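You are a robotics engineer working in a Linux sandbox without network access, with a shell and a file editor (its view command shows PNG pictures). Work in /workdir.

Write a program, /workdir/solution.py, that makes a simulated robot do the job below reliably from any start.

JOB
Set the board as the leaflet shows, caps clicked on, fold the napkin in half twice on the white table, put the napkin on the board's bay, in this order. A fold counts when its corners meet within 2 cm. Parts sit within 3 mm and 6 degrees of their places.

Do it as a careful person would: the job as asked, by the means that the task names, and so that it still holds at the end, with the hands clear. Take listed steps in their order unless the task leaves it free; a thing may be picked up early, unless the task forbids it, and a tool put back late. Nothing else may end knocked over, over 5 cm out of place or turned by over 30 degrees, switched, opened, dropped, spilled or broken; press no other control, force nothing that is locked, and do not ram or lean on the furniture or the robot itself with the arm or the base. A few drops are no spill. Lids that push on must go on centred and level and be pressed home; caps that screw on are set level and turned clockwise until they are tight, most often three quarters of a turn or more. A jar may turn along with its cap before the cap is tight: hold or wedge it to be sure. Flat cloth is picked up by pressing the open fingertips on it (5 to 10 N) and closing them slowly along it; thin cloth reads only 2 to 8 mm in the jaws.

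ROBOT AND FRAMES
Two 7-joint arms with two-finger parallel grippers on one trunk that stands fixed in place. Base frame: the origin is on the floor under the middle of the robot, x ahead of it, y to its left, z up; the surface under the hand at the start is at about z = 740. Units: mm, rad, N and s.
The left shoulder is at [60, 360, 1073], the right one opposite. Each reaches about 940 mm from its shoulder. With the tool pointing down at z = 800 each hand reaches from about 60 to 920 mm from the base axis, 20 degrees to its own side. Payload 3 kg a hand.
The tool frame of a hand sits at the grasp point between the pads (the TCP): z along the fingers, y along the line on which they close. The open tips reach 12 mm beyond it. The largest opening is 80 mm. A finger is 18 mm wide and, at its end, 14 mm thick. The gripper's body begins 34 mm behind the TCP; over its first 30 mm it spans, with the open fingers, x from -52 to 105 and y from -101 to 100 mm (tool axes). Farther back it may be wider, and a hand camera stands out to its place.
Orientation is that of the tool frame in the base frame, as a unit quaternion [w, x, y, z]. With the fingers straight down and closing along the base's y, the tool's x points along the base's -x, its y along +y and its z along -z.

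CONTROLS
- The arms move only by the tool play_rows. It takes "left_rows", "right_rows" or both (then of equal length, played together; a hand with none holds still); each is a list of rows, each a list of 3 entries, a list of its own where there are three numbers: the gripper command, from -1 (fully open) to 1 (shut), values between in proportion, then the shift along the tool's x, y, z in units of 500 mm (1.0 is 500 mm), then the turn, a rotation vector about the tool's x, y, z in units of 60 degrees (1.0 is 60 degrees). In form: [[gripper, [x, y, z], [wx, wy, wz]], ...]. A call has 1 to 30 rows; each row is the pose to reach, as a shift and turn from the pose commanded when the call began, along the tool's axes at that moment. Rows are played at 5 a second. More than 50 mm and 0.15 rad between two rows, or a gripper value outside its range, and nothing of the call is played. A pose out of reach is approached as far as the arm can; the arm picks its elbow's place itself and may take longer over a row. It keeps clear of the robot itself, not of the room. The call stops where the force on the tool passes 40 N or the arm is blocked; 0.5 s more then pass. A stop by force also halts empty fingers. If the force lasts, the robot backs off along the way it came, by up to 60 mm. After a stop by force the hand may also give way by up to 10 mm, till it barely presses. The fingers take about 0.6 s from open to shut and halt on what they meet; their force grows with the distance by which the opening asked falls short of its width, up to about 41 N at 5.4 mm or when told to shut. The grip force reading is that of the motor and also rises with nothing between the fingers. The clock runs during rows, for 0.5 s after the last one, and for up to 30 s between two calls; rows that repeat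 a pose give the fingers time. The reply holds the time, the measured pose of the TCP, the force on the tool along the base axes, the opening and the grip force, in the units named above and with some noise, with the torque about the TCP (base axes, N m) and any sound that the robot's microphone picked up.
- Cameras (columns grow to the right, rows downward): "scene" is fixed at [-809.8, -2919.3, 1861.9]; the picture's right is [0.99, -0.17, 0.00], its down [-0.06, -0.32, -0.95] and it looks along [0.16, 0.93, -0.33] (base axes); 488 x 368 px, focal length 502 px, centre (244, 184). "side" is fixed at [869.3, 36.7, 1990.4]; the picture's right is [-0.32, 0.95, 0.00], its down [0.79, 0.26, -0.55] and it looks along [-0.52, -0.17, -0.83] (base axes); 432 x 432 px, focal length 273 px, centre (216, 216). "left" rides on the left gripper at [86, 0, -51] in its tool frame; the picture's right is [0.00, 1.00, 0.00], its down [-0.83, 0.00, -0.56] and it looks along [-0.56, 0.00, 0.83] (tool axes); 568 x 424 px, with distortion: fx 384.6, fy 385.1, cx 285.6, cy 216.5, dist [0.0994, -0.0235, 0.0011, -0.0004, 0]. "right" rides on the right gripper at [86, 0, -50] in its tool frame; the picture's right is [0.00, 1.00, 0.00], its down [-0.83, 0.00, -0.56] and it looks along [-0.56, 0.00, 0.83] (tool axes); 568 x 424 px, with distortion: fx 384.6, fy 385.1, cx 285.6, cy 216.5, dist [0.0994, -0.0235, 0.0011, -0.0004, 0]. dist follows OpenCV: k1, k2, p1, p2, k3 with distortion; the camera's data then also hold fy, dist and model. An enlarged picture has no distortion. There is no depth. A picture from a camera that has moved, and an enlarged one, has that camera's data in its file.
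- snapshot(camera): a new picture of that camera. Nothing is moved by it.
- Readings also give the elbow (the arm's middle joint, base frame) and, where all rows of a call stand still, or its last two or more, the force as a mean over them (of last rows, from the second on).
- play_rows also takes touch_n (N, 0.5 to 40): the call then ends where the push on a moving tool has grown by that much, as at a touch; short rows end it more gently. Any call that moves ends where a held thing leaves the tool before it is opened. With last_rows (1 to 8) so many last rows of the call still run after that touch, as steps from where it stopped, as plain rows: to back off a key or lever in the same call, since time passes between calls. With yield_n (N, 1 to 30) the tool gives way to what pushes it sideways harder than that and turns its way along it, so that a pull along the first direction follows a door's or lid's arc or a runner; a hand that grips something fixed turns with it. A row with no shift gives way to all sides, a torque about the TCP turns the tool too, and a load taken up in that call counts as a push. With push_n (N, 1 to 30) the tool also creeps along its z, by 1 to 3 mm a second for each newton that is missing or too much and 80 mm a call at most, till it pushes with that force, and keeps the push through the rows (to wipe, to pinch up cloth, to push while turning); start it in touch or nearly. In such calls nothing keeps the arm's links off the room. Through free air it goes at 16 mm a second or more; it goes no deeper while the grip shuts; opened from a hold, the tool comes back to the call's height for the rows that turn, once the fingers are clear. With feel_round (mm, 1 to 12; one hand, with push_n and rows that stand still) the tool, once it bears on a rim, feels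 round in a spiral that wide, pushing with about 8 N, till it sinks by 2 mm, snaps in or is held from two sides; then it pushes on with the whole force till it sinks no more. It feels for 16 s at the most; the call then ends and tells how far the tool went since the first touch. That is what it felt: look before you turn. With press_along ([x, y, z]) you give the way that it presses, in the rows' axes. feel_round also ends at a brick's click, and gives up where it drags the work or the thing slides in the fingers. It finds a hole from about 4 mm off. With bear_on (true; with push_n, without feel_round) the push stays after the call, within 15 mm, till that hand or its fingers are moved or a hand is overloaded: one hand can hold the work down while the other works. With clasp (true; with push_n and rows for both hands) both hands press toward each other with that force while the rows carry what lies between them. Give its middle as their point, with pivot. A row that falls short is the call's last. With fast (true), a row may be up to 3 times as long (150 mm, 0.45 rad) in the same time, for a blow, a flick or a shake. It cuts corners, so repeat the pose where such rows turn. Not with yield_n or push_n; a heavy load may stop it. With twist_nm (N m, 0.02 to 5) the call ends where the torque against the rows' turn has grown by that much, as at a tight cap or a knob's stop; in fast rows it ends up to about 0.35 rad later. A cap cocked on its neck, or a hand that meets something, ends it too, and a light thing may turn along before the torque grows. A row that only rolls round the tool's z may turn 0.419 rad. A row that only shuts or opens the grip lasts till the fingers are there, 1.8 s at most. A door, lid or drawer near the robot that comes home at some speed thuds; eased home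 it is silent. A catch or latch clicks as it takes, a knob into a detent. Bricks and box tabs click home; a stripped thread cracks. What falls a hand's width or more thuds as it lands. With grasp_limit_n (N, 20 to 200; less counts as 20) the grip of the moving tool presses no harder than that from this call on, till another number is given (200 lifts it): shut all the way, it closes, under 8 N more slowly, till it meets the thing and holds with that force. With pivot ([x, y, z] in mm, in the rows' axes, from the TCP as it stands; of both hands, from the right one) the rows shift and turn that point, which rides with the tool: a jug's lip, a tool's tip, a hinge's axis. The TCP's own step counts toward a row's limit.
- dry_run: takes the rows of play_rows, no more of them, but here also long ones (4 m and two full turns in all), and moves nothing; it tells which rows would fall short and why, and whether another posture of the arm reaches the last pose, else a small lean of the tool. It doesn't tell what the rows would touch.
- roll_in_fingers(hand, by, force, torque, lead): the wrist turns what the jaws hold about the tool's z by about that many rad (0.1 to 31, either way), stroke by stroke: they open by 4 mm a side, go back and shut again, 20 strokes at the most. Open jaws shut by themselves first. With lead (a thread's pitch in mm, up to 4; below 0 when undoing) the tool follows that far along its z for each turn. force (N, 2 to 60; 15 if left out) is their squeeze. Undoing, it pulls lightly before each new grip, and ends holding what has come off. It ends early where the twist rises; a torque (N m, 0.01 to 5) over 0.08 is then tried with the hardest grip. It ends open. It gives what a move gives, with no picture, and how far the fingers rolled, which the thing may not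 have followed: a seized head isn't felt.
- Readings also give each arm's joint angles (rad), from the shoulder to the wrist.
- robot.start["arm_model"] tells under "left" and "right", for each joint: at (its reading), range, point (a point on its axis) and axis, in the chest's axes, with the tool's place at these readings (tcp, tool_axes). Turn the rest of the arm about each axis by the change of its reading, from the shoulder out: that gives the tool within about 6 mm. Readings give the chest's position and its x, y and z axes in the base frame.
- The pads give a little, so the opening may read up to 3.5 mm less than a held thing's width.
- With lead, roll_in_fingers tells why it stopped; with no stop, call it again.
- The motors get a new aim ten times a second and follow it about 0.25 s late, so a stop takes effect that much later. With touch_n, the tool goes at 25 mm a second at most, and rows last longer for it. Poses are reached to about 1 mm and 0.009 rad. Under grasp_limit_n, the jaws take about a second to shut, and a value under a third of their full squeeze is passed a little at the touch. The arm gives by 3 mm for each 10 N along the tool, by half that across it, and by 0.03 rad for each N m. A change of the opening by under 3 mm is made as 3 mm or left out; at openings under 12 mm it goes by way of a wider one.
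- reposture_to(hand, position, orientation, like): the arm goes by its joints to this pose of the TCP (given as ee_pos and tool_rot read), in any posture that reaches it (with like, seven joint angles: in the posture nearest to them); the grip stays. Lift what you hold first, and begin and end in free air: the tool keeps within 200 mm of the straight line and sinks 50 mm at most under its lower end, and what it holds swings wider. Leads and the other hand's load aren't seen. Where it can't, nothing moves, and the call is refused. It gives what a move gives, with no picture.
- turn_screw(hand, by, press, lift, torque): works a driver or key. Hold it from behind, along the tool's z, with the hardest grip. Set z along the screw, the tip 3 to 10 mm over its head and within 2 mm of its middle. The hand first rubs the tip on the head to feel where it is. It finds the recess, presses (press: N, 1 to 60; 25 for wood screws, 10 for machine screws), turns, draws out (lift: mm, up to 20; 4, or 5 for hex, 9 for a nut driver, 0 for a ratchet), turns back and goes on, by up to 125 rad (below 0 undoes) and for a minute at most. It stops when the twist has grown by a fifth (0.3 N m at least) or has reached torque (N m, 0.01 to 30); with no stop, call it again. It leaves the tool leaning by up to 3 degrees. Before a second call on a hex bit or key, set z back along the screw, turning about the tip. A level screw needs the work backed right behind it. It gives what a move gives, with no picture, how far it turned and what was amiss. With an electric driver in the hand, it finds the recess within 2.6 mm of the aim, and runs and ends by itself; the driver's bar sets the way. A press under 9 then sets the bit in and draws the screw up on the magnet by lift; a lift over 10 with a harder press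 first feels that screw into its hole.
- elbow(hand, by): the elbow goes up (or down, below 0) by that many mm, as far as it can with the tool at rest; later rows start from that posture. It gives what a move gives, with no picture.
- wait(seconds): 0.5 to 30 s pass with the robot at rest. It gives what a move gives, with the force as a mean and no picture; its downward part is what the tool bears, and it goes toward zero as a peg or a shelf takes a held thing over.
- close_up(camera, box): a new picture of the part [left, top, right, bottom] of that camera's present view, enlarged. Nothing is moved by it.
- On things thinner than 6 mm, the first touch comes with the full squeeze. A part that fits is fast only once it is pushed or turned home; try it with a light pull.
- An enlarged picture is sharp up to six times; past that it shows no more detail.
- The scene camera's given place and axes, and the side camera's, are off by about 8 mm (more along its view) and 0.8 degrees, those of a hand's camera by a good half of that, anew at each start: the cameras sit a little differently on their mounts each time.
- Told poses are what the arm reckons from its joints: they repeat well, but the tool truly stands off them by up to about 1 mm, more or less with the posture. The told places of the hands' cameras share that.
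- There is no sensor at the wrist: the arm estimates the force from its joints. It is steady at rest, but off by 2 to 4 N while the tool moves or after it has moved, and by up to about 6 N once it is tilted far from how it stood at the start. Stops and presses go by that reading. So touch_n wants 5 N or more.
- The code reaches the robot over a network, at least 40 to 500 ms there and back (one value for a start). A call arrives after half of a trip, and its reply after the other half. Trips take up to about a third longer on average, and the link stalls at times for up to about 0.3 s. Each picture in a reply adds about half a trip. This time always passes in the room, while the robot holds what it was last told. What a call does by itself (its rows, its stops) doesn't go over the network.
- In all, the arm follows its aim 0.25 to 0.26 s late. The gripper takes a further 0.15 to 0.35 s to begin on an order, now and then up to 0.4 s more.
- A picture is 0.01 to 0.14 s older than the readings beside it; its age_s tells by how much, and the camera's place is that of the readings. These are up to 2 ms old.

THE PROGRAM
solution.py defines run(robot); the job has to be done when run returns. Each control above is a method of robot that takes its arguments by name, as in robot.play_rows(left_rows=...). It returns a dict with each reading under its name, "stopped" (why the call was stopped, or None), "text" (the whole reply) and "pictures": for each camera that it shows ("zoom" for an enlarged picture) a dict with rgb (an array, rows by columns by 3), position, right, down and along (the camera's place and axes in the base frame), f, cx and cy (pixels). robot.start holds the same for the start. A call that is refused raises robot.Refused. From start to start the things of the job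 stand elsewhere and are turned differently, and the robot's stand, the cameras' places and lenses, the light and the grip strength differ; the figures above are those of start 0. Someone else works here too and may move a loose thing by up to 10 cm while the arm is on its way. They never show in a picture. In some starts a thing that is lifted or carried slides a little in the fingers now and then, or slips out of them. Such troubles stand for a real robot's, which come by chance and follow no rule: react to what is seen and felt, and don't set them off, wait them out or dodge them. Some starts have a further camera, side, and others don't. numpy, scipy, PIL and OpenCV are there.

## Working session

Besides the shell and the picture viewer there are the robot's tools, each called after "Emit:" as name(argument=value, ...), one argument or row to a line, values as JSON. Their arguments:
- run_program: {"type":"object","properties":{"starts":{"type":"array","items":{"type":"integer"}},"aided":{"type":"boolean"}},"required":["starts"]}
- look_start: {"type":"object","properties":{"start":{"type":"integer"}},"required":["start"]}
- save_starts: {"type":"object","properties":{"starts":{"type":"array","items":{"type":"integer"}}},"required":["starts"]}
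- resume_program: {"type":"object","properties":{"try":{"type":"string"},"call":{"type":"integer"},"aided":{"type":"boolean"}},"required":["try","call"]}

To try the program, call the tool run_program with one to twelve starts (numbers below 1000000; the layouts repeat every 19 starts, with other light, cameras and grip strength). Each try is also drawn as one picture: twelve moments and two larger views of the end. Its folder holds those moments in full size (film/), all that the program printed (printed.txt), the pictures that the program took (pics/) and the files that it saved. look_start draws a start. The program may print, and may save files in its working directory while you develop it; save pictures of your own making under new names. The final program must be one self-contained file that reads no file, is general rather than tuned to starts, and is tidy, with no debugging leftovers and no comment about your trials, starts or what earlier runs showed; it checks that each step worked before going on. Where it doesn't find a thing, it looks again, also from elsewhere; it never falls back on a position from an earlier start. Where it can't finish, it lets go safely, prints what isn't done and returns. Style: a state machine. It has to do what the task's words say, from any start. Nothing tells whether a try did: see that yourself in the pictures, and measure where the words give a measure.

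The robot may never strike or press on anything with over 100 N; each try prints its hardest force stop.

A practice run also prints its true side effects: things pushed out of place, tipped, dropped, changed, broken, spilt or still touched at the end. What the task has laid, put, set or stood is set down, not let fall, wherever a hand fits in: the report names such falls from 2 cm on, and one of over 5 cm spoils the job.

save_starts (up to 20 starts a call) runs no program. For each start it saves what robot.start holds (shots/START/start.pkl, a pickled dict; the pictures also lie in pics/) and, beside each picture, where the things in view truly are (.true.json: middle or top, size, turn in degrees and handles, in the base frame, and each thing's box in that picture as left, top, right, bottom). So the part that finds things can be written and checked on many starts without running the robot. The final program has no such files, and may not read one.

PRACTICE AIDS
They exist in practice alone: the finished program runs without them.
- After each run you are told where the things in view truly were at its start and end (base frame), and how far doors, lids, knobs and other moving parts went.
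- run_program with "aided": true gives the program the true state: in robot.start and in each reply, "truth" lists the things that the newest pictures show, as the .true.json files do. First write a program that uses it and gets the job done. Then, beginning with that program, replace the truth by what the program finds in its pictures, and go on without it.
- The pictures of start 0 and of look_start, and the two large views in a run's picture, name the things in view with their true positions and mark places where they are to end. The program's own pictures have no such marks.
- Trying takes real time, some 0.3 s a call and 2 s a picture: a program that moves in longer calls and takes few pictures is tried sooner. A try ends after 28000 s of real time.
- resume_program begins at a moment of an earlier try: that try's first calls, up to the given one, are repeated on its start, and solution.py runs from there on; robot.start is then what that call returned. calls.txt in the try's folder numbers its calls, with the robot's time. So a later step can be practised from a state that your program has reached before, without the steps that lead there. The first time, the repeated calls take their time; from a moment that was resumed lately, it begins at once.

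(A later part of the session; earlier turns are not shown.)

```bash
cd /workdir; cat src/00_head.py src/10_arms.py src/20_view.py src/30_board.py
```

```text
"""Set a martini board as its leaflet shows, fold a napkin twice and lay it in the board's bay.

Lengths are in mm and angles in degrees, in the robot's base frame unless said otherwise.
"""
from dataclasses import dataclass

import cv2
import numpy as np
from scipy.optimize import least_squares, minimize
from scipy.spatial.transform import Rotation

TABLE = 740.0
UP = np.array([0.0, 0.0, 1.0])


def vec(*values):
    return np.array(values, float)


def norm(v):
    return np.linalg.norm(v, axis=-1)


def unit(v):
    return v / np.maximum(norm(v), 1e-9)[..., None]


def turn(axis, degrees):
    return Rotation.from_euler(axis, degrees, degrees=True).as_matrix()


def heading(v):
    return float(np.degrees(np.arctan2(v[1], v[0])))


def level(degrees):
    """The level unit vector with that heading."""
    return turn("z", degrees)[:, 0]


def grid(*axes):
    return np.stack(np.meshgrid(*axes, indexing="ij"), -1).reshape(-1, len(axes))


def span(reach, step):
    return np.arange(-reach, reach + step / 2, step)


class Failed(Exception):
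    """A step did not work."""


# ---------------------------------------------------------------- the arms
#
# A pose is (x, y, z, yaw, tilt, roll) of the grasp point. With all angles zero the fingers point
# down and close along y, the camera towards the robot; a positive tilt lowers the camera.

HANDS = ("right", "left")
SHOULDERS = {"right": vec(60, -360, 1073), "left": vec(60, 360, 1073)}
YAW_RANGE = {"right": (-105, 190), "left": (-190, 105)}     # from the arm's own heading
PARKED = {"right": vec(420, -580, 1040, 0, 0, 0), "left": vec(420, 580, 1040, 0, 0, 0)}
DOWN = np.diag([-1.0, 1.0, -1.0])
CAMERA = vec(86, 0, -50)
CAMERA_SLANT = 34.0
OPEN = 80.0
LONGEST_STRETCH = 712.0


class Dropped(Failed):
    """What the hand held has left it."""


def pose_of(point, yaw=0.0, tilt=0.0, roll=0.0):
    return vec(*point, yaw, tilt, roll)


def axes_of(pose):
    return Rotation.from_euler("ZYX", [pose[3], -pose[4], pose[5]], degrees=True).as_matrix() @ DOWN


def shifted(pose, shift):
    return pose + vec(*shift, 0, 0, 0)


def at_height(pose, z):
    return vec(*pose[:2], z, *pose[3:])


def other(hand):
    return HANDS[1 - HANDS.index(hand)]


def arm_heading(hand, point):
    return heading(point[:2] - SHOULDERS[hand][:2])


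def stretch(hand, pose):
    """The distance from the shoulder to the wrist."""
    fingers = axes_of(pose)[:, 2]
    flange = pose[:3] - 207 * fingers - SHOULDERS[hand]
    along = flange @ fingers
    return float(np.hypot(along, norm(flange - along * fingers) - 88))


def in_steps(starts, paths, step):
    """Cut paths of equally many poses into equally many rows; also tells each row's goal."""
    fine, goals, last = {hand: [] for hand in paths}, [], dict(starts)
    for i in range(len(next(iter(paths.values())))):
        changes = {hand: path[i] - last[hand] for hand, path in paths.items()}
        count = int(np.ceil(max(max(norm(c[:3]) / step, norm(c[3:]) / 7.5, 0.1) for c in changes.values())))
        for hand, change in changes.items():
            fine[hand] += [last[hand] + change * (k + 1) / count for k in range(count)]
            last[hand] = paths[hand][i]
        goals += [i] * count
    return fine, goals


class Arms:
    """The robot's controls in terms of poses."""

    def __init__(self, robot):
        self.robot = robot
        self.reading = robot.start
        self.yaws = {hand: 0.0 for hand in HANDS}
        self.openings = {hand: OPEN for hand in HANDS}

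    def pose(self, hand):
        w, x, y, z = self.reading[f"{hand}_tool_rot"]
        axes = Rotation.from_quat([x, y, z, w]).as_matrix()
        yaw, pitch, roll = Rotation.from_matrix(axes @ DOWN).as_euler("ZYX", degrees=True)
        self.yaws[hand] += (yaw - self.yaws[hand] + 180) % 360 - 180
        return pose_of(self.reading[f"{hand}_ee_pos"], self.yaws[hand], -pitch, roll)

    def width(self, hand):
        return self.reading[f"{hand}_grip_width"]

    def rows(self, hand, poses, openings=None):
        now = self.pose(hand)
        axes = axes_of(now)
        openings = [self.openings[hand]] * len(poses) if openings is None else openings
        return [[float(1 - 2 * opening / OPEN), (axes.T @ (pose[:3] - now[:3]) / 500).tolist(),
                 (Rotation.from_matrix(axes.T @ axes_of(pose)).as_rotvec() / np.radians(60)).tolist()]
                for pose, opening in zip(poses, openings)]

    def play(self, rows, **options):
        """Play rows for some hands; returns why they stopped, or an empty text."""
        self.reading = self.robot.play_rows(**{f"{hand}_rows": r for hand, r in rows.items()}, **options)
        return self.reading["stopped"] or ""

    def follow(self, paths, step=45.0, cloth=False, **options):
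        """Move the hands through their lists of poses together; returns whether a touch ended it."""
        for _ in range(40):
            fine, goals = in_steps({hand: self.pose(hand) for hand in paths}, paths, step)
            count = min(len(goals), 24)
            stop = self.play({hand: self.rows(hand, poses[:count]) for hand, poses in fine.items()}, **options)
            if "left the tool" in stop:
                if not cloth:
                    raise Dropped("it slipped out of the fingers")
                hand = next(iter(paths))
                count = int(np.argmin(norm(np.array(fine[hand][:count])[:, :3] - self.pose(hand)[:3]))) + 1
            elif "passed its limit" in stop or "blocked" in stop:
                raise Failed(f"the arm met something ({stop})")
            elif stop:
                return True
            elif "push_n" not in options:
                for hand, poses in fine.items():
                    miss = self.pose(hand) - poses[count - 1]
                    if norm(miss[:3]) > 12 or norm(miss[3:]) > 5:
                        raise Failed(f"the {hand} hand cannot reach its goal")
            if count == len(goals):
                return False
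            paths = {hand: path[goals[count]:] for hand, path in paths.items()}
        raise Failed("the move does not come to its end")

    def move(self, hand, *poses, **options):
        return self.follow({hand: poses}, **options)

    def grip(self, hands, *openings, **options):
        """Open or shut the fingers through the given openings, with the hands at rest."""
        hands = [hands] if isinstance(hands, str) else hands
        rows = [[float(1 - 2 * opening / OPEN), [0, 0, 0], [0, 0, 0]] for opening in openings]
        self.openings.update({hand: openings[-1] for hand in hands})
        return self.play({hand: rows for hand in hands}, **options)

    def settle(self, hand):
        self.grip(hand, *[self.openings[hand]] * 2)

    def can_follow(self, hand, poses):
        return "short" not in self.robot.dry_run(**{f"{hand}_rows": self.rows(hand, poses)})["text"]

    def picture(self, hand, box=None):
        if box is None:
            return self.robot.snapshot(camera=hand)["pictures"][hand]
        return self.robot.close_up(camera=hand, box=box)["pictures"]["zoom"]


# ---------------------------------------------------------------- pictures

class View:
    """A hand camera's picture, with the camera's mounting error taken out.

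    mount: shift along the camera's axes (mm), turn about them (mrad), focal error (per mille).
    """

    def __init__(self, picture, mount):
        self.picture = picture
        self.rgb = picture["rgb"].astype(np.float32)
        self.height, self.width = self.rgb.shape[:2]
        u, _, vt = np.linalg.svd(np.stack([picture[k] for k in ("right", "down", "along")], 1))
        self.told_axes = u @ vt
        self.remount(mount)
        self.slopes = {}

    def remount(self, mount):
        p = self.picture
        self.eye = p["position"] + self.told_axes @ mount[:3]
        self.axes = self.told_axes @ Rotation.from_rotvec(mount[3:6] / 1000).as_matrix()
        self.focal = vec(p["f"], p.get("fy", p["f"])) * (1 + mount[6] / 1000)

    def project(self, points):
        local = (points - self.eye) @ self.axes
        depth = np.maximum(local[..., 2], 1.0)
        x, y = local[..., 0] / depth, local[..., 1] / depth
        if "dist" in self.picture:
            k1, k2, p1, p2, k3 = self.picture["dist"]
            rr = np.minimum(x * x + y * y, 2.0)
            k = 1 + rr * (k1 + rr * (k2 + rr * k3))
            x, y = (x * k + 2 * p1 * x * y + p2 * (rr + 2 * x * x),
                    y * k + p1 * (rr + 2 * y * y) + 2 * p2 * x * y)
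        return np.stack([x, y], -1) * self.focal + vec(self.picture["cx"], self.picture["cy"])

    def shows(self, pixels):
        """Which pixels lie inside the picture and clear of the open fingers."""
        u, v = pixels[..., 0], pixels[..., 1]
        inside = (u > 3) & (u < self.width - 4) & (v > 3) & (v < self.height - 4)
        x = (u - self.picture["cx"]) / self.focal[0]
        y = (v - self.picture["cy"]) / self.focal[1]
        return inside & ~((y > 0.27) & (abs(x) > 0.27))

    def scale(self, point):
        """Pixels per mm at a point."""
        return self.focal[0] / max((point - self.eye) @ self.axes[:, 2], 1.0)

    def box(self, points, margin):
        """The part of the picture that holds the points, with a margin in mm."""
        pixels = self.project(points)
        pad = margin * self.scale(points.mean(0))
        low, high = pixels.min(0) - pad, pixels.max(0) + pad
        size = vec(self.width, self.height)
        half = size * np.clip(((high - low) / size).max(), 1 / 6, 1) / 2
        middle = np.clip((low + high) / 2, half, size - half)
        return [int(round(v)) for v in (*(middle - half), *(middle + half))]

    def normals(self, points, tangents):
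        """Where points of a curve fall in the picture, and the curve's normals there."""
        pixels = self.project(points)
        along = unit(self.project(points + 0.2 * tangents) - pixels)
        return pixels, np.stack([along[..., 1], -along[..., 0]], -1)

    def edge_strength(self, points, tangents, blur):
        """How clear an edge runs along each point of a curve (0 to 1), and which points are in view."""
        blur = round(max(blur, 0.8), 1)
        if blur not in self.slopes:
            soft = cv2.GaussianBlur(np.log(self.rgb + 30), (0, 0), blur)
            self.slopes[blur] = [cv2.Sobel(soft, cv2.CV_32F, *d, scale=blur / 8) for d in ((1, 0), (0, 1))]
        pixels, normals = self.normals(points, tangents)
        du, dv = (sample(s, pixels) for s in self.slopes[blur])
        across = norm(du * normals[..., :1] + dv * normals[..., 1:])
        along = norm(du * normals[..., 1:] - dv * normals[..., :1])
        clear = np.maximum(across - along, 0)
        seen = self.shows(pixels)
        return seen * clear / (clear + 0.1), seen

    def flat(self, image, xs, ys, z):
        """An image of this view laid on the level plane z (rows along x), and where it is valid."""
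        pixels = self.project(grid(xs, ys, [z]).reshape(len(xs), len(ys), 3))
        return sample(image, pixels), self.shows(pixels)


def sample(image, pixels):
    """The image's values at pixels given in an array of any shape."""
    flat = pixels.reshape(-1, 2).astype(np.float32)
    rows = np.resize(flat, (-(-len(flat) // 1024), 1024, 2))
    values = cv2.remap(image, rows, None, cv2.INTER_LINEAR, borderMode=cv2.BORDER_REPLICATE)
    return values.reshape(-1, *image.shape[2:])[:len(flat)].reshape(pixels.shape[:-1] + image.shape[2:])


# ---------------------------------------------------------------- the board

BOARD_HALF = vec(167.5, 105.0)
BOARD_TOP = TABLE + 21.5
BAY = (-160.0, 30.4, 97.4)
BAY_MIDDLE = vec(-65.0, 0.0)
BAY_FLOOR = TABLE + 13
RECESS_FLOOR = TABLE + 14
RECESSES = {"cup": (125.0, -62.0, 27.0), "glass": (125.0, 65.0, 28.0),
            "dish": (66.0, 5.0, 22.6), "atomiser": (58.0, -74.0, 11.3)}


def on_board(board, x, y, z=BOARD_TOP):
    """A point given in the axes of the board, whose pose is (x, y, heading)."""
    return vec(board[0], board[1], z) + turn("z", board[2]) @ vec(x, y, 0)


def board_edges(board, eye):
    """Points and tangents of the board's edges in its own axes, and which are on its outline."""
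    a, b = BOARD_HALF
    eye = turn("z", -board[2]) @ (eye - vec(board[0], board[1], 0))
    outer = [(a, -b), (a, b), (-a, b), (-a, -b)]
    inner = [(BAY[1], -BAY[2]), (BAY[1], BAY[2]), (BAY[0], BAY[2]), (BAY[0], -BAY[2])]
    side_shows = [eye[0] > a, eye[1] > b, eye[0] < -a, eye[1] < -b]
    points, tangents = [], []
    steps = np.linspace(0.03, 0.97, 40)[:, None]
    for corners in (outer, inner):
        for i in range(4):
            z = TABLE + 0.5 if corners is outer and side_shows[i] else BOARD_TOP
            start, end = vec(*corners[i], z), vec(*corners[(i + 1) % 4], z)
            points.append(start + steps * (end - start))
            tangents.append(np.tile(unit(end - start), (len(steps), 1)))
    angles = np.linspace(0, 2 * np.pi, 40, endpoint=False)
    outward = np.stack([np.cos(angles), np.sin(angles), 0 * angles], 1)
    for x, y, radius in RECESSES.values():
        points.append(vec(x, y, BOARD_TOP) + radius * outward)
        tangents.append(np.cross(UP, outward))
    points = np.concatenate(points)
    return points, np.concatenate(tangents), np.arange(len(points)) < 4 * len(steps)


def to_base(board, points):
    return points @ turn("z", board[2]).T + vec(board[0], board[1], 0)


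def search_board(views):
    """The rough pose of a dark oblong of the board's size on a light ground, and how well it shows."""
    step = 4.0
    xs, ys = np.arange(50, 1150, step), np.arange(-800, 800, step)
    total, count = 0.0, 0.0
    for view in views:
        shade, valid = view.flat(np.log(view.rgb[..., 1] + 10), xs, ys, BOARD_TOP - 4)
        total, count = total + shade * valid, count + valid
    known = np.float32(count > 0)
    shade = np.float32(total / np.maximum(count, 1))
    offsets = grid(span(220, step), span(220, step))
    side = len(span(220, step))
    best = (-1.0, None)
    for angle in span(30, 3):
        local = offsets @ turn("z", angle)[:2, :2]
        contrasts = []
        for axis, sign in ((0, 1), (0, -1), (1, 1), (1, -1)):
            out = sign * local[:, axis] - BOARD_HALF[axis]
            beside = abs(local[:, 1 - axis]) < BOARD_HALF[1 - axis]
            means = []
            for band in ((out > 3) & (out < 16), (out < -3) & (out > -16)):
                kernel = np.float32(band & beside).reshape(side, side) / (band & beside).sum()
                seen = cv2.filter2D(known, -1, kernel)
                means.append(np.where(seen > 0.4, cv2.filter2D(shade, -1, kernel) / np.maximum(seen, 0.4), np.nan))
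            contrasts.append(np.tanh(np.nan_to_num(means[0] - means[1])))
        score = np.mean(contrasts, 0)
        i, j = np.unravel_index(score.argmax(), score.shape)
        if score[i, j] > best[0]:
            best = (float(score[i, j]), vec(xs[i], ys[j], angle))
    return best[1], best[0]


def rising_edges(view, points, tangents, reach):
    """For each point of the board's edges: the strongest dark-to-light step outward, within reach."""
    pixels, normals = view.normals(points, tangents)
    outward = view.project(points + 0.2 * np.cross(tangents, UP)) - pixels
    normals = normals * np.sign((normals * outward).sum(1))[:, None]
    offsets = span(np.ceil(reach) + 1, 0.5)
    lines = pixels[:, None] + normals[:, None] * offsets[:, None]
    sideways = np.stack([-normals[:, 1], normals[:, 0]], 1)[:, None]
    grey = cv2.GaussianBlur(view.rgb.mean(2), (0, 0), 0.7)
    values = np.mean([sample(grey, lines + k * sideways) for k in span(2, 1)], 0)
    rise = values[:, 2:] - values[:, :-2]
    rows, peak = np.arange(len(rise)), rise[:, 1:-1].argmax(1) + 1
    before, top, after = (rise[rows, peak + k] for k in (-1, 0, 1))
    shift = offsets[peak + 1] + 0.25 * (before - after) / np.minimum(before - 2 * top + after, -1e-6)
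    good = view.shows(pixels) & (top >= before) & (top >= after) & (top > 0.08 * values.mean(1) + 1)
    return (pixels + normals * shift[:, None])[good], normals[good], good


def fit_board(views, board, mount=None, reaches=(14, 6, 3, 1.5, 1)):
    """Fit the board's pose to its edges, and with a first guess of it the camera's mount too.

    Returns the pose, the mount and the share of the edge points in view that fit.
    """
    guess = np.r_[board, [] if mount is None else mount]
    start = guess.copy()
    slack = vec(100, 100, 30, 40, 40, 60, 80, 80, 80, 60)[:len(guess)]
    share = 0.0
    for reach in reaches:
        matches, in_view = [], 0
        for view in views:
            points, tangents, outline = board_edges(guess, view.eye)
            if reach > 4:
                points, tangents = points[outline], tangents[outline]
            placed = to_base(guess, points)
            pixels_per_mm = view.focal[0] / (view.eye[2] - BOARD_TOP)
            found, normals, good = rising_edges(
                view, placed, tangents @ turn("z", guess[2]).T, max(2, reach * pixels_per_mm))
            matches.append((view, points[good], found, normals, pixels_per_mm))
            in_view += view.shows(view.project(placed)).sum()

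        def misses(values):
            out = []
            for view, points, found, normals, pixels_per_mm in matches:
                if mount is not None:
                    view.remount(values[3:])
                out.append(((view.project(to_base(values, points)) - found) * normals).sum(1) / pixels_per_mm)
            return np.concatenate(out + [(values - start) / slack])

        guess = least_squares(misses, guess, loss="cauchy", f_scale=max(0.2, reach / 8)).x
        share = (abs(misses(guess)[:-len(guess)]) < 0.7).sum() / max(in_view, 30)
    return guess[:3], guess[3:], share
```

```bash
cd /workdir; cat src/40_parts.py src/50_room.py
```

```text
# ---------------------------------------------------------------- the parts

# Colours after white balance: ranges of hue, saturation and value.
COLOURS = {
    "copper": [((3, 22), (0.54, 1), (0.04, 2))],
    "olive": [((62, 78), (0.42, 1), (0.08, 0.9))],
    "liquid": [((47, 66), (0.12, 0.36), (0.5, 1.3))],
    "green": [((80, 165), (0.2, 1), (0.08, 0.9))],
    "gold": [((34, 50), (0.5, 1), (0.12, 2)), ((36, 85), (0.15, 1), (1.1, 2.5))],
    "wood": [((17, 32), (0.3, 0.68), (0.15, 1.05))],
    "black": [((-60, 300), (0, 0.22), (0, 0.4))],
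    "red": [((-25, 2), (0.25, 1), (0.06, 1.2))],
}


@dataclass
class Part:
    """A solid of revolution, measured from the middle of its foot."""
    name: str
    profile: list       # (radius, height) up its outside
    rings: list         # (radius, height) of the circles that show as edges
    patches: list       # (colour, height, radius) of discs that show that colour from above
    grip_height: float
    seat: str           # the recess over which it belongs
    seat_z: float       # height of its foot when it is home
    depth: float        # how far it sinks into its seat
    clear: bool = False
    clicks: bool = False

    @property
    def height(self):
        return self.profile[-1][1]

    @property
    def radius(self):
        return max(r for r, _ in self.profile)

    def radius_at(self, height):
        radii, heights = np.transpose(self.profile)
        return np.interp(height, heights, radii, left=0, right=0)


# In the leaflet's order.
PARTS = [
    Part("cup", [(26, 0), (28, 42)], [(25.8, 0.5), (27.9, 42), (26.4, 42)],
         [("copper", 42, 24)], 31, "cup", RECESS_FLOOR, 8),
    Part("carafe", [(20.3, 0), (20.3, 47), (8.5, 67), (8.5, 88)], [(20.4, 2), (18.5, 45.5), (8.4, 88), (6.5, 88)],
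         [("liquid", 44.5, 16)], 78, "cup", RECESS_FLOOR + 2, 40, clear=True),
    Part("stopper", [(5, 0), (6, 2), (6, 12), (11, 12.1), (11, 22), (9, 24)], [(11, 12.1), (11, 22), (9, 24)],
         [("wood", 23, 9)], 21, "cup", RECESS_FLOOR + 78, 12, clicks=True),
    Part("glass", [(27, 0), (27, 2), (3.5, 8), (3.5, 55), (19, 65), (29, 87), (29, 112)],
         [(28.7, 112.2), (27.5, 112.2)], [], 98, "glass", RECESS_FLOOR, 8, clear=True),
    Part("dish", [(21.6, 0), (21.6, 6), (24, 27)], [(23.9, 27), (21.3, 0.6)],
         [("olive", 20, 13)], 24, "dish", RECESS_FLOOR, 8),
    Part("atomiser", [(10.3, 0), (10.3, 58), (7.5, 58.1), (7.5, 67), (5, 67.1), (5, 77)],
         [(10.3, 0.3), (10.3, 15), (10.3, 47), (10.3, 58), (7.5, 58.1), (7.5, 66.5), (5, 76.5)],
         [("gold", 70, 4), ("green", 54, 10)], 49, "atomiser", RECESS_FLOOR, 8),
    Part("cap", [(10.4, 0), (10.4, 23), (9.4, 24)], [(10.4, 0.3), (10.4, 23), (9.4, 24)],
         [("gold", 22, 9)], 19, "atomiser", RECESS_FLOOR + 58, 19, clicks=True),
]


def colour_mask(view, white, colour):
    hsv = cv2.cvtColor(np.float32(cv2.GaussianBlur(view.rgb, (0, 0), 0.8) / white), cv2.COLOR_RGB2HSV)
    hsv[..., 0] = (hsv[..., 0] + 60) % 360 - 60
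    masks = [cv2.inRange(hsv, *map(tuple, np.float64(ranges).T)) for ranges in COLOURS[colour]]
    return np.float32(np.any(masks, 0))


def table_colour(views, board):
    """The colour in which a camera shows the white table round the board."""
    colours = []
    for view in views:
        points, tangents, outline = board_edges(board, view.eye)
        pixels = view.project(to_base(board, (points + 14 * np.cross(tangents, UP))[outline]))
        colours.append(sample(view.rgb, pixels)[view.shows(pixels)])
    colours = np.concatenate(colours)
    return np.median(colours[colours[:, 1] >= np.median(colours[:, 1])], 0)


def contour(part, foot, axis, eye):
    """Points and tangents of the part's edges and outline as seen from eye, relative to its foot."""
    rise = (eye - foot) @ axis
    flat = eye - foot - rise * axis
    front = unit(flat + vec(1e-6, 2e-6, 0))
    side = np.cross(axis, front)
    points, tangents = [], []
    for radius, height in part.rings:
        angles = np.linspace(0, 2 * np.pi, int(20 + 1.5 * radius), endpoint=False)[:, None]
        outward = np.cos(angles) * front + np.sin(angles) * side
        points.append(radius * outward + height * axis)
        tangents.append(np.cross(axis, outward))
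    for (r0, h0), (r1, h1) in zip(part.profile, part.profile[1:]):
        cosine = (r0 + (r1 - r0) / (h1 - h0) * (rise - h0)) / max(norm(flat), 1e-6)
        count = int((h1 - h0) * norm(flat) / norm(eye - foot) / (5 if part.clear else 2))
        if abs(cosine) < 0.9 and count:
            for sign in (-1, 1):
                outward = cosine * front + sign * np.sqrt(1 - cosine ** 2) * side
                start, end = r0 * outward + h0 * axis, r1 * outward + h1 * axis
                points.append(start + (np.arange(count)[:, None] + 0.5) / count * (end - start))
                tangents.append(np.tile(unit(end - start), (count, 1)))
    points, tangents = np.concatenate(points), np.concatenate(tangents)
    if part.clear:
        return points, tangents
    rays = points[:, None] + unit(eye - foot - points)[:, None] * np.geomspace(1, 80, 24)[:, None]
    heights = rays @ axis
    hidden = (norm(rays - heights[..., None] * axis) < part.radius_at(heights) - 0.3).any(1)
    return points[~hidden], tangents[~hidden]


def match(view, part, foot, axis, shifts, blur):
    """How well the part's contour matches the picture for each shift of it; blur is in mm."""
    points, tangents = contour(part, foot, axis, view.eye)
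    pixels_per_mm = view.scale(foot + axis * part.height / 2)
    strength, seen = view.edge_strength(foot + shifts[:, None] + points, tangents, blur * pixels_per_mm)
    return strength.sum(1) / np.maximum(seen.sum(1), 0.6 * len(points))


def fit_place(view, part, foot, axis=UP, reach=6.0, finest=0.1):
    """Slide the part's contour over the table to where it matches best. Returns the foot and the match."""
    while True:
        step = reach / 6
        shifts = grid(span(reach, step), span(reach, step), [0])
        scores = match(view, part, foot, axis, shifts, max(0.6 * step, 0.2))
        foot = foot + shifts[scores.argmax()]
        if step <= finest:
            return foot, float(scores.max())
        reach = 1.8 * step


def disc(radius, step):
    offsets = grid(span(np.ceil(radius / step) * step, step), span(np.ceil(radius / step) * step, step))
    inside = np.float32(norm(offsets) <= radius)
    side = int(np.sqrt(len(inside)))
    return inside.reshape(side, side) / inside.sum()


def likeness(view, white, part, xs, ys, z):
    """For each place on a grid: how much a part standing there at height z agrees with the picture's colours."""
    step = xs[1] - xs[0]
    if not part.patches:
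        radius, height = np.mean(part.rings, 0)
        shade = np.log(view.rgb[..., 1] + 10)
        width = 2 * int(max(2, 1.5 * view.focal[0] / (view.eye[2] - z - height))) + 1
        lines = cv2.morphologyEx(shade, cv2.MORPH_BLACKHAT, np.ones((width, width)))
        lines, valid = view.flat(cv2.dilate(np.tanh(5 * lines), np.ones((3, 3))), xs, ys, z + height)
        angles = np.linspace(0, 2 * np.pi, 200)
        half = int(radius / step) + 2
        ring = np.zeros((2 * half + 1, 2 * half + 1), np.float32)
        ring[tuple(np.int32(np.round(half + radius / step * vec(np.cos(angles), np.sin(angles)))))] = 1
        lines = lines * valid
        return cv2.filter2D(lines, -1, ring / ring.sum()) - cv2.filter2D(lines, -1, disc(radius + 10, step))
    score = 1.0
    for colour, height, radius in part.patches:
        mask, valid = view.flat(colour_mask(view, white, colour), xs, ys, z + height)
        mask = mask * valid
        share = cv2.filter2D(mask, -1, disc(radius, step))
        around = cv2.filter2D(mask, -1, disc(2 * part.radius + 20, step))
        score = score * np.maximum(share - around, 0)
    return score ** (1 / len(part.patches))


def sightings(view, white, part, xs, ys, z=TABLE):
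    """Likely places of a standing part in one picture, as (score, foot)."""
    scores = cv2.GaussianBlur(np.float32(likeness(view, white, part, xs, ys, z)), (0, 0), 0.7)
    peaks = np.argwhere((scores == cv2.dilate(scores, np.ones((13, 13)))) & (scores > 0.12))
    found = []
    for i, j in sorted(peaks, key=lambda p: -scores[tuple(p)])[:5]:
        foot, fit = fit_place(view, part, vec(xs[i], ys[j], z), reach=9.0, finest=0.5)
        found.append((float(scores[i, j]) * fit, foot))
    return found


# ---------------------------------------------------------------- keeping clear

@dataclass
class Obstacle:
    """An upright oblong with rounded corners; with no size of its own it is a cylinder."""
    middle: np.ndarray
    top: float
    half: tuple = (0.0, 0.0)
    angle: float = 0.0
    radius: float = 0.0

    def distance(self, points):
        local = abs((points[..., :2] - self.middle[:2]) @ turn("z", self.angle)[:2, :2]) - self.half
        beside = norm(np.maximum(local, 0)) + np.minimum(local.max(-1), 0) - self.radius
        return np.maximum(beside, points[..., 2] - self.top)


def hand_points(opening):
    """Points on the gripper's fingers, body, camera and wrist, in the tool's axes."""
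    points = [grid([-9, 0, 9], vec(-1, 1) * (opening / 2 + out), [z])
              for z, thick in ((12, 14), (-5, 14), (-22, 26)) for out in (2, thick)]
    points += [grid([-half, 0, half], span(101, 101 / 8), [z]) for z, half in ((-34, 20), (-60, 26), (-95, 31))]
    points += [grid([-52, -38], [-17, 0, 17], [-42, -78]), grid([74, 91, 108], [-13, 0, 13], [-43, -78]),
               grid([40, 57], [0], [-75]), grid([0], [-95, 95], [-120, -155])]
    points += [55 * level(angle)[None] + vec(0, 0, z) for angle in range(0, 360, 30) for z in (-105, -170, -240)]
    return np.concatenate(points)


def clearance(points, obstacles):
    """The least distance from the obstacles of each set of points (the last axis but one)."""
    return np.min([obstacle.distance(points).min(-1) for obstacle in obstacles], 0)


def carried(points, poses):
    """Points in the tool's axes, at each of the poses."""
    return np.array([pose[:3] + points @ axes_of(pose).T for pose in poses])


def coloured_obstacles(views, whites, colour, xs, ys, top, least_area):
    """Low things of one colour lying on the table, each as an oblong."""
    votes, seen = 0.0, 0.0
    for view, white in zip(views, whites):
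        mask, valid = view.flat(colour_mask(view, white, colour), xs, ys, (TABLE + top) / 2)
        votes, seen = votes + mask * valid, seen + valid
    step = xs[1] - xs[0]
    mask = cv2.morphologyEx(np.uint8(votes > 0.6 * seen), cv2.MORPH_OPEN, np.ones((int(16 / step),) * 2))
    obstacles = []
    for outline in cv2.findContours(mask, cv2.RETR_EXTERNAL, cv2.CHAIN_APPROX_NONE)[0]:
        if cv2.contourArea(outline) * step ** 2 > least_area:
            middle, size, angle = cv2.minAreaRect(np.float32(np.c_[xs[outline[:, 0, 1]], ys[outline[:, 0, 0]]]))
            obstacles.append(Obstacle(vec(*middle), top, tuple(vec(*size) / 2), angle))
    return obstacles


def leaflet_foot(views, board):
    """The middle and heading of the long dark line on which the leaflet stands behind the board, or None."""
    step = 2.0
    xs, ys = board[0] + np.arange(150, 520, step), board[1] + np.arange(-420, 480, step)
    votes, seen = 0.0, 0.0
    for view in views:
        lines = cv2.morphologyEx(np.log(view.rgb[..., 1] + 10), cv2.MORPH_BLACKHAT, np.ones((7, 7)))
        lines, valid = view.flat(cv2.dilate(np.tanh(5 * lines), np.ones((3, 3))), xs, ys, TABLE + 1)
        votes, seen = votes + lines * valid, seen + valid
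    lines = np.float32(votes / np.maximum(seen, 1))
    angles, scores = span(12, 0.75), []
    for angle in angles:
        kernel = np.zeros((51, 211), np.float32)
        kernel[np.int32(np.round(25 - np.tan(np.radians(angle)) * span(105, 1))), np.arange(211)] = 1 / 211
        scores.append(cv2.filter2D(lines, -1, kernel, borderType=cv2.BORDER_CONSTANT))
    scores = np.array(scores)[:, :, :]
    scores[:, xs < board[0] + BOARD_HALF[0] + 15] = 0
    by_distance = scores.max((0, 2))
    if by_distance.max() < 0.35:
        return None
    nearest = int(np.argmax(by_distance > 0.75 * by_distance.max()))
    k, i, j = np.unravel_index(scores[:, nearest:nearest + 4].argmax(), scores[:, nearest:nearest + 4].shape)
    return vec(xs[nearest + i], ys[j], angles[k])


def leaflet_obstacles(foot):
    """The leaflet is a tent, 265 high, that leans back from its foot."""
    middle = vec(*foot[:2], 0) + 96 * level(foot[2])
    return [Obstacle(middle, TABLE + 265 * (i + 1) / 8, (99 - 12 * i, 235), foot[2]) for i in range(8)]
```

```bash
cd /workdir; cat src/70_job.py; cat src/debug.py 2>/dev/null || cat debug.py
```

```text
# ---------------------------------------------------------------- the job

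@dataclass
class Plan:
    """How one hand takes a part and where it sets it down."""
    hand: str
    pick: np.ndarray
    place: np.ndarray
    final: bool
    cost: float


class Job:
    """A state machine: each state is a method that returns the next state."""

    def __init__(self, robot):
        self.arms = Arms(robot)
        self.mounts = {hand: np.zeros(7) for hand in HANDS}
        self.whites = {}
        self.board = None
        self.fixed = []
        self.feet = {}
        self.home = []
        self.part = None
        self.plan = None
        self.held = None
        self.troubles = 0

    def run(self):
        state = self.find_board
        while state:
            try:
                state = state()
            except (Failed, self.arms.robot.Refused) as trouble:
                print(f"{state.__name__}: {trouble}")
                state = self.recover

    # ------------------------------------------------------------ moving about

    def obstacles(self, without=None):
        found = [Obstacle(vec(0, 0), TABLE - 6, radius=5000)] + self.fixed
        if self.board is not None:
            found.append(Obstacle(on_board(self.board, 99, 0), BOARD_TOP - 6, (68.5, 105), self.board[2]))
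            found.append(Obstacle(self.board, BAY_FLOOR - 6, tuple(BOARD_HALF), self.board[2]))
            found += [Obstacle(on_board(self.board, x, y), BOARD_TOP - 6, half, self.board[2])
                      for x, y, half in ((0, 101, (167, 4)), (0, -101, (167, 4)), (-164, 0, (4, 105)))]
        found += [Obstacle(self.feet[part.name], self.feet[part.name][2] + part.height, radius=part.radius)
                  for part in PARTS if part.name in self.feet and part is not without]
        return found

    def bulk(self, hand):
        """The hand and what it holds, as points in the tool's axes."""
        if self.held is None or hand != self.plan.hand:
            return hand_points(OPEN)
        foot, axis = self.held
        side = vec(0, 1, 0)
        rim = [np.cos(a) * np.cross(side, axis) + np.sin(a) * side for a in np.radians(range(0, 360, 30))]
        return np.concatenate([hand_points(self.arms.width(hand)), foot + self.part.radius * np.array(rim)])

    def travel(self, hand, goal):
        """Go up as far as need be, across, and down to the goal."""
        now, bulk, obstacles = self.arms.pose(hand), self.bulk(hand), self.obstacles()
        if norm(self.arms.pose(other(hand))[:2] - PARKED[other(hand)][:2]) > 30:
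            self.travel_alone(other(hand), PARKED[other(hand)])
        self.travel_alone(hand, goal)

    def travel_alone(self, hand, goal):
        now, bulk, obstacles = self.arms.pose(hand), self.bulk(hand), self.obstacles()
        routes = []
        for back in (0, 60, 130):
            for z in np.arange(min(now[2], goal[2]), 1130, 20):
                ends = [at_height(pose, max(pose[2], z)) for pose in (now, goal)]
                inward = [shifted(pose, (-back, 0, 0)) for pose in ends] if back else []
                across = [ends[0], *inward, ends[1]]
                fine = across[:1] + in_steps({hand: across[0]}, {hand: across[1:]}, 20)[0][hand]
                if max(stretch(hand, pose) for pose in fine) > max(LONGEST_STRETCH, stretch(hand, now)) + 4:
                    continue
                gap = clearance(carried(bulk, fine), obstacles).min()
                routes.append((max(0, 25 - gap) * 30 + z + back, across))
                if gap >= 25:
                    break
        if not routes:
            raise Failed(f"there is no way for the {hand} hand")
        self.arms.move(hand, *min(routes, key=lambda route: route[0])[1], goal)

    def view(self, hand, box=None):
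        return View(self.arms.picture(hand, box), self.mounts[hand])

    def look(self, hand, point, height, yaw=0.0):
        """A picture of a point of the table from that height, as steeply as the arm can reach."""
        for tilt in range(-25, 26, 5):
            eye = vec(*point[:2], TABLE + height) - height * np.tan(np.radians(CAMERA_SLANT + tilt - 4)) * level(yaw)
            pose = pose_of(eye - axes_of(pose_of(eye, yaw, tilt)) @ CAMERA, yaw, tilt)
            if stretch(hand, pose) < LONGEST_STRETCH - 15:
                break
        self.travel(hand, pose)
        self.arms.settle(hand)
        return self.view(hand)

    def nearer_hand(self, point):
        return "left" if point[1] > 0 else "right"

    # ------------------------------------------------------------ getting to know the table

    def find_board(self):
        arms = self.arms
        for hand in HANDS:
            arms.move(hand, at_height(arms.pose(hand), max(arms.pose(hand)[2], 1060)))
        arms.follow({hand: [at_height(PARKED[hand], 1080)] for hand in HANDS})
        views = []
        for points in ([(450, -150), (690, -100)], [(450, 200), (690, 200)], [(450, -450), (690, -450)]):
            views += [self.look(self.nearer_hand(point), point, 440) for point in points]
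            rough, score = search_board(views)
            board, _, share = fit_board(views, rough, np.zeros(7))
            if score > 0.35 and share > 0.55:
                self.board = board
                return self.calibrate
        raise Failed("the board is not to be seen")

    def calibrate(self):
        """Find how each hand's camera sits, from pictures of the board taken from all round."""
        for hand, side in (("left", 1), ("right", -1)):
            middle = on_board(self.board, -30, 40 * side, TABLE + 190)
            views = [self.look(hand, on_board(self.board, -60, 30 * side), 380)]
            for angle in (-130, -40, 50):
                self.travel(hand, pose_of(middle, arm_heading(hand, middle) + side * angle))
                self.arms.settle(hand)
                views.append(self.view(hand))
            views.append(self.look(hand, on_board(self.board, 70, 0), 290))
            board, mount, share = fit_board(views, self.board, np.zeros(7))
            if share < 0.55:
                raise Failed(f"the {hand} camera does not agree with the board")
            self.board, self.mounts[hand] = board, mount
            self.whites[hand] = table_colour(views, board)
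        return self.survey

    def search_area(self):
        return self.board[0] + np.arange(-230, 400, 1.5), self.board[1] + np.arange(-300, 640, 1.5)

    def survey(self):
        """Find the loose parts and what else stands on the table."""
        hands, views = [], []
        rounds = [[("right", -70, -120), ("right", 160, -120), ("right", 190, 60),
                   ("left", 180, 220), ("left", 160, 440), ("left", -70, 320)],
                  [("left", 60, 330), ("left", 280, 330), ("left", -100, 500), ("left", 250, 560),
                   ("right", 40, -220), ("right", 280, -200), ("right", -160, -220)]]
        for stops, height in zip(rounds, (420, 370)):
            for hand, x, y in stops:
                hands.append(hand)
                views.append(self.look(hand, on_board(self.board, x, y), height))
            self.feet = {name: self.feet[name] for name in self.home}
            whites = [self.whites[hand] for hand in hands]
            missing = [part for part in PARTS if part.name not in self.home and not self.spot(part, views, whites)]
            if not missing:
                break
        xs, ys = self.search_area()
        foot = leaflet_foot(views, self.board)
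        if foot is None:
            farthest = [f[0] + 45 for f in self.feet.values() if abs(f[1] - self.board[1] - 25) < 200]
            foot = vec(max([self.board[0] + 200, *farthest]), self.board[1] + 25, 0)
        bottles = Obstacle(on_board(self.board, 0, -800), TABLE + 108, (600, 490), self.board[2])
        self.fixed = leaflet_obstacles(foot) + [bottles]
        self.fixed += coloured_obstacles(views, whites, "green", xs, ys, TABLE + 35, 3000)
        self.fixed += coloured_obstacles(views, whites, "black", xs, ys[ys > self.board[1] + 110], TABLE + 12, 2000)
        if missing:
            raise Failed("not to be seen: " + ", ".join(part.name for part in missing))
        return self.choose

    def spot(self, part, views, whites):
        """Note where a loose part stands, if the pictures show it."""
        found = []
        for view, white in zip(views, whites):
            for score, foot in sightings(view, white, part, *self.search_area()):
                local = turn("z", -self.board[2]) @ (foot - vec(*self.board[:2], 0))
                if score > 0.1 and (abs(local[:2]) > BOARD_HALF + 5).any() and not self.taken(view, part, foot):
                    found.append((score, foot))
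        if found:
            self.feet[part.name] = max(found, key=lambda sighting: sighting[0])[1]
        return bool(found)

    def taken(self, view, part, foot):
        """Whether what shows at that place is the atomiser's gilt top rather than the cap."""
        if part.name != "cap" or "atomiser" not in self.feet:
            return False
        top = self.feet["atomiser"] + 68 * UP
        return norm(view.project(foot + part.height * UP) - view.project(top)) < 14 * view.scale(top)

    # ------------------------------------------------------------ setting the board

    def seat_of(self, part):
        """Where the part's foot belongs."""
        host = {"carafe": "cup", "stopper": "carafe", "cap": "atomiser"}.get(part.name)
        if host:
            return vec(*self.feet[host][:2], part.seat_z)
        return on_board(self.board, *RECESSES[part.seat][:2], part.seat_z)

    def stance(self, hand, point, tilt, opening, obstacles):
        """The best pose, and its cost, in which the hand comes straight down to a point."""
        own = arm_heading(hand, point)
        yaws = np.arange(own + YAW_RANGE[hand][0], own + YAW_RANGE[hand][1], 5)
        poses = [pose_of(point, yaw, tilt) for yaw in yaws]
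        gaps = clearance(carried(hand_points(opening), poses), obstacles)
        stretches = np.array([max(stretch(hand, pose), stretch(hand, shifted(pose, 130 * UP))) for pose in poses])
        costs = abs(yaws - own) / 15 + np.maximum(0, 16 - gaps) ** 2 / 6 + np.maximum(0, stretches - 680) / 3
        costs[(gaps < 2) | (stretches > LONGEST_STRETCH)] = np.inf
        return poses[costs.argmin()], float(costs.min())

    def choose(self):
        """Take the next part of the leaflet and plan which hand moves it, and how."""
        waiting = [part for part in PARTS if part.name not in self.home]
        if not waiting:
            return self.find_napkin
        part = self.part = waiting[0]
        if part.name not in self.feet:
            return self.survey
        foot, grip = self.feet[part.name], part.grip_height * UP
        width = 2 * part.radius_at(part.grip_height)
        obstacles = self.obstacles(without=part)
        goals = [(self.seat_of(part), True)]
        bay = on_board(self.board, *BAY_MIDDLE, BAY_FLOOR)
        if norm(foot[:2] - bay[:2]) > 80:
            goals.append((bay, False))
        plans = []
        for hand in HANDS:
            for tilt in (0, 7, 14, 21, -10):
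                pick, pick_cost = self.stance(hand, foot + grip, tilt, min(OPEN, width + 20), obstacles)
                for goal, final in goals:
                    place, cost = self.stance(hand, goal + grip, tilt, width + 10, obstacles)
                    cost += pick_cost + abs(tilt) * (2.0 if final and part.clicks else 0.7) + (0 if final else 22)
                    plans.append(Plan(hand, pick, place, final, cost))
        self.plan = min(plans, key=lambda plan: plan.cost)
        if not np.isfinite(self.plan.cost):
            raise Failed(f"no hand gets at the {part.name}")
        return self.approach

    def approach(self):
        """Hover over the part and see whether all still stands as planned."""
        part, hand = self.part, self.plan.hand
        foot = self.feet[part.name]
        self.arms.openings[hand] = OPEN
        self.travel(hand, at_height(self.plan.pick, max(foot[2] + part.height + 70, TABLE + 120)))
        self.arms.settle(hand)
        seen, fit = fit_place(self.view(hand), part, foot, reach=9.0)
        if fit < 0.3:
            del self.feet[part.name]
            raise Failed(f"the {part.name} is no longer there")
        self.feet[part.name] = seen
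        return self.grasp

    def grasp(self):
        part, hand, arms = self.part, self.plan.hand, self.arms
        foot = self.feet[part.name]
        width = 2 * part.radius_at(part.grip_height)
        pick = pose_of(foot + part.grip_height * UP, *self.plan.pick[3:])
        arms.openings[hand] = min(OPEN, width + 20)
        arms.move(hand, at_height(pick, foot[2] + part.height + 25), step=25)
        if arms.move(hand, pick, step=5, touch_n=8):
            raise Failed(f"the hand met something over the {part.name}")
        arms.move(hand, pick)
        self.view(hand)
        arms.grip(hand, 0, 0, grasp_limit_n=28)
        if abs(arms.width(hand) + 1.5 - width) > 4:
            raise Failed(f"the fingers missed the {part.name}")
        now = arms.pose(hand)
        axes = axes_of(now)
        self.held = ((foot - now[:3]) @ axes * vec(1, 0, 1), unit(UP @ axes * vec(1, 0, 1)))
        del self.feet[part.name]
        self.view(hand)
        arms.move(hand, shifted(pick, 30 * UP), step=10)
        return self.carry

    def pose_for(self, foot):
        """The pose in which the held part stands upright with its foot at that point."""
        offset, axis = self.held
        pose = pose_of(foot, self.plan.place[3], np.degrees(np.arctan2(-axis[0], -axis[2])))
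        return shifted(pose, -axes_of(pose) @ offset)

    def goal(self):
        return self.seat_of(self.part) if self.plan.final else on_board(self.board, *BAY_MIDDLE, BAY_FLOOR)

    def carry(self):
        part, hand = self.part, self.plan.hand
        depth = part.depth if self.plan.final else 0
        self.travel(hand, self.pose_for(self.goal() + (depth + 35) * UP))
        self.arms.settle(hand)
        view = self.view(hand)
        board, _, share = fit_board([view], self.board, reaches=(3, 1.5, 1))
        self.note = (board - self.board, share)
        if share > 0.4:
            self.board = board
        host = {"carafe": "cup", "stopper": "carafe", "cap": "atomiser"}.get(part.name)
        if host and self.plan.final:
            seen, fit = fit_place(view, next(p for p in PARTS if p.name == host), self.feet[host], reach=3.0)
            self.note += (seen - self.feet[host], fit)
            self.feet[host] = seen
        return self.set_down

    def aim(self, foot):
        """Bring the held part's foot exactly to a point."""
        hand = self.plan.hand
        goal = self.pose_for(foot)
        for _ in range(4):
            self.arms.move(hand, goal, goal, step=10)
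            now = self.arms.pose(hand)
            if norm((now[:3] + axes_of(now) @ self.held[0] - foot)[:2]) < 0.25:
                break

    def foot_in_hand(self):
        now = self.arms.pose(self.plan.hand)
        return now[:3] + axes_of(now) @ self.held[0]

    def set_down(self):
        part, hand, arms = self.part, self.plan.hand, self.arms
        goal = self.goal()
        depth = part.depth if self.plan.final else 0
        self.aim(goal + (depth + 4) * UP)
        self.view(hand)
        arms.move(hand, self.pose_for(goal - 2 * UP), step=2.5, touch_n=7)
        if part.clicks and self.plan.final:
            arms.grip(hand, *[0] * 10, push_n=22)
        elif self.foot_in_hand()[2] > goal[2] + 3.5:
            arms.grip(hand, *[0] * 4, push_n=8, feel_round=3)
        self.note = self.foot_in_hand() - goal
        return self.release

    def release(self):
        part, hand, arms = self.part, self.plan.hand, self.arms
        goal = self.goal()
        arms.grip(hand, *[min(OPEN, arms.width(hand) + 12)] * 2)
        self.held = None
        now = arms.pose(hand)
        arms.move(hand, at_height(now, goal[2] + part.height + 25), step=10)
        arms.openings[hand] = OPEN
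        arms.move(hand, at_height(now, goal[2] + part.height + 70))
        arms.settle(hand)
        seen, fit = fit_place(self.view(hand), part, goal, reach=6.0)
        self.note = (seen - goal, fit)
        self.feet[part.name] = seen
        if self.plan.final:
            self.home.append(part.name)
        return self.choose

    def find_napkin(self):
        self.look("right", on_board(self.board, 90, 0), 330)
        return None

    def recover(self):
        return None


def run(robot):
    Job(robot).run()


# ---- development only
import builtins, pickle, time, traceback, os, re
np.set_printoptions(suppress=True, precision=1, linewidth=220)
def log(*a):
    with open('log.txt', 'a') as f: builtins.print(*a, file=f)
def variant():
    m = re.search(r'start(\d+)', os.getcwd()); return int(m.group(1)) if m else -1
class Spy:
    def __init__(s, r): s.r = r; s.start = r.start; s.Refused = r.Refused; s.n = 0; s.t0 = time.time(); s.job = None; s.truth = {}; s.state = ''
    def __getattr__(s, name):
        def call(**k):
            o = getattr(s.r, name)(**k)
            T = {t['name']: t for t in o.get('truth', [])}; s.truth.update(T)
            if name in ('snapshot', 'close_up'):
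                s.n += 1; j = s.job
                o['state'] = {a: b for a, b in j.arms.reading.items() if a not in ('pictures', 'truth', 'text')}; o['cam'] = k['camera']
                o['job'] = dict(state=s.state, mounts=j.mounts, whites=j.whites, board=j.board, feet=j.feet, held=j.held, part=j.part and j.part.name, poses={h: j.arms.pose(h) for h in HANDS})
                pickle.dump(o, open('snap%03d.pkl' % s.n, 'wb')); t = T.get(FULL.get(j.part and j.part.name))
                log('  SHOT', s.n, k['camera'], s.state, *([t['centre'], 'tilt', t.get('tilt')] if t else []), *([np.int32(T['napkin']['own_corners']).tolist()] if 'napkin' in T and len(j.home) == 7 else []))
            elif name == 'dry_run': log('  dry', o['text'][:300])
            else:
                hs = [h for h in HANDS if h + '_rows' in k or k.get('hand') == h]
                log('  t=%.1f' % o['time'], [len(k.get(h + '_rows', [])) for h in hs][:1], {a: b for a, b in k.items() if 'rows' not in a} or '', *[f"{h[0]} {o[h+'_ee_pos']} F={o[h+'_contact_force']} T={o[h+'_torque']} w={o[h+'_grip_width']} gf={o[h+'_gripper_force']}" for h in hs], *(['STOP ' + o['stopped']] if o['stopped'] else []))
                for l in o['text'].split('\n'):
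                    if not l.startswith(('time', 'left_', 'right_', 'chest', 'right joints', 'left joints', 'stopped', 'stops so')): log('     >', l)
            return o
        return call
FULL = {'cup': 'copper cup', 'carafe': 'small carafe', 'stopper': 'carafe stopper', 'glass': 'small martini glass', 'dish': 'olive dish', 'atomiser': 'vermouth atomiser', 'cap': 'atomiser cap'}
STATES = re.findall(r'return self\.(\w+)\n', SOURCE) + ['find_board', 'recover']
def wrap(name):
    f = getattr(Job, name)
    def g(self):
        spy = self.arms.robot; spy.state = name; self.note = ''
        log('STATE', name, self.part.name if self.part else '', 't=%.0f real=%.0f' % (self.arms.reading['time'], time.time() - spy.t0))
        try: n = f(self)
        except Exception as e: log('FAIL', name, repr(e)); raise
        if name == 'calibrate': log('NOTE', self.board, {h: m.round() for h, m in self.mounts.items()})
        if name == 'survey': log('NOTE', {k: v[:2].round().tolist() for k, v in self.feet.items()}, [(o.middle[:2].round().tolist(), np.round(o.half).tolist(), round(o.angle)) for o in self.fixed[:1] + self.fixed[9:]])
        if name == 'choose' and self.plan: log('NOTE', self.part.name, self.plan.hand, self.plan.pick[:5], self.plan.place[:5], self.plan.final, '%.0f' % self.plan.cost)
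        if not isinstance(self.note, str) or self.note: log('NOTE', name, *[np.round(v, 2).tolist() if not isinstance(v, str) else v for v in (self.note if isinstance(self.note, tuple) else [self.note])])
        return n
    g.__name__ = name; setattr(Job, name, g)
for _n in set(STATES):
    if callable(getattr(Job, _n, None)): wrap(_n)
def run(robot):
    spy = Spy(robot); spy.job = Job(spy)
    try: HOOK(spy.job); spy.job.run()
    except Exception: log(traceback.format_exc()); builtins.print(traceback.format_exc()[-500:])
def HOOK(job): pass
```

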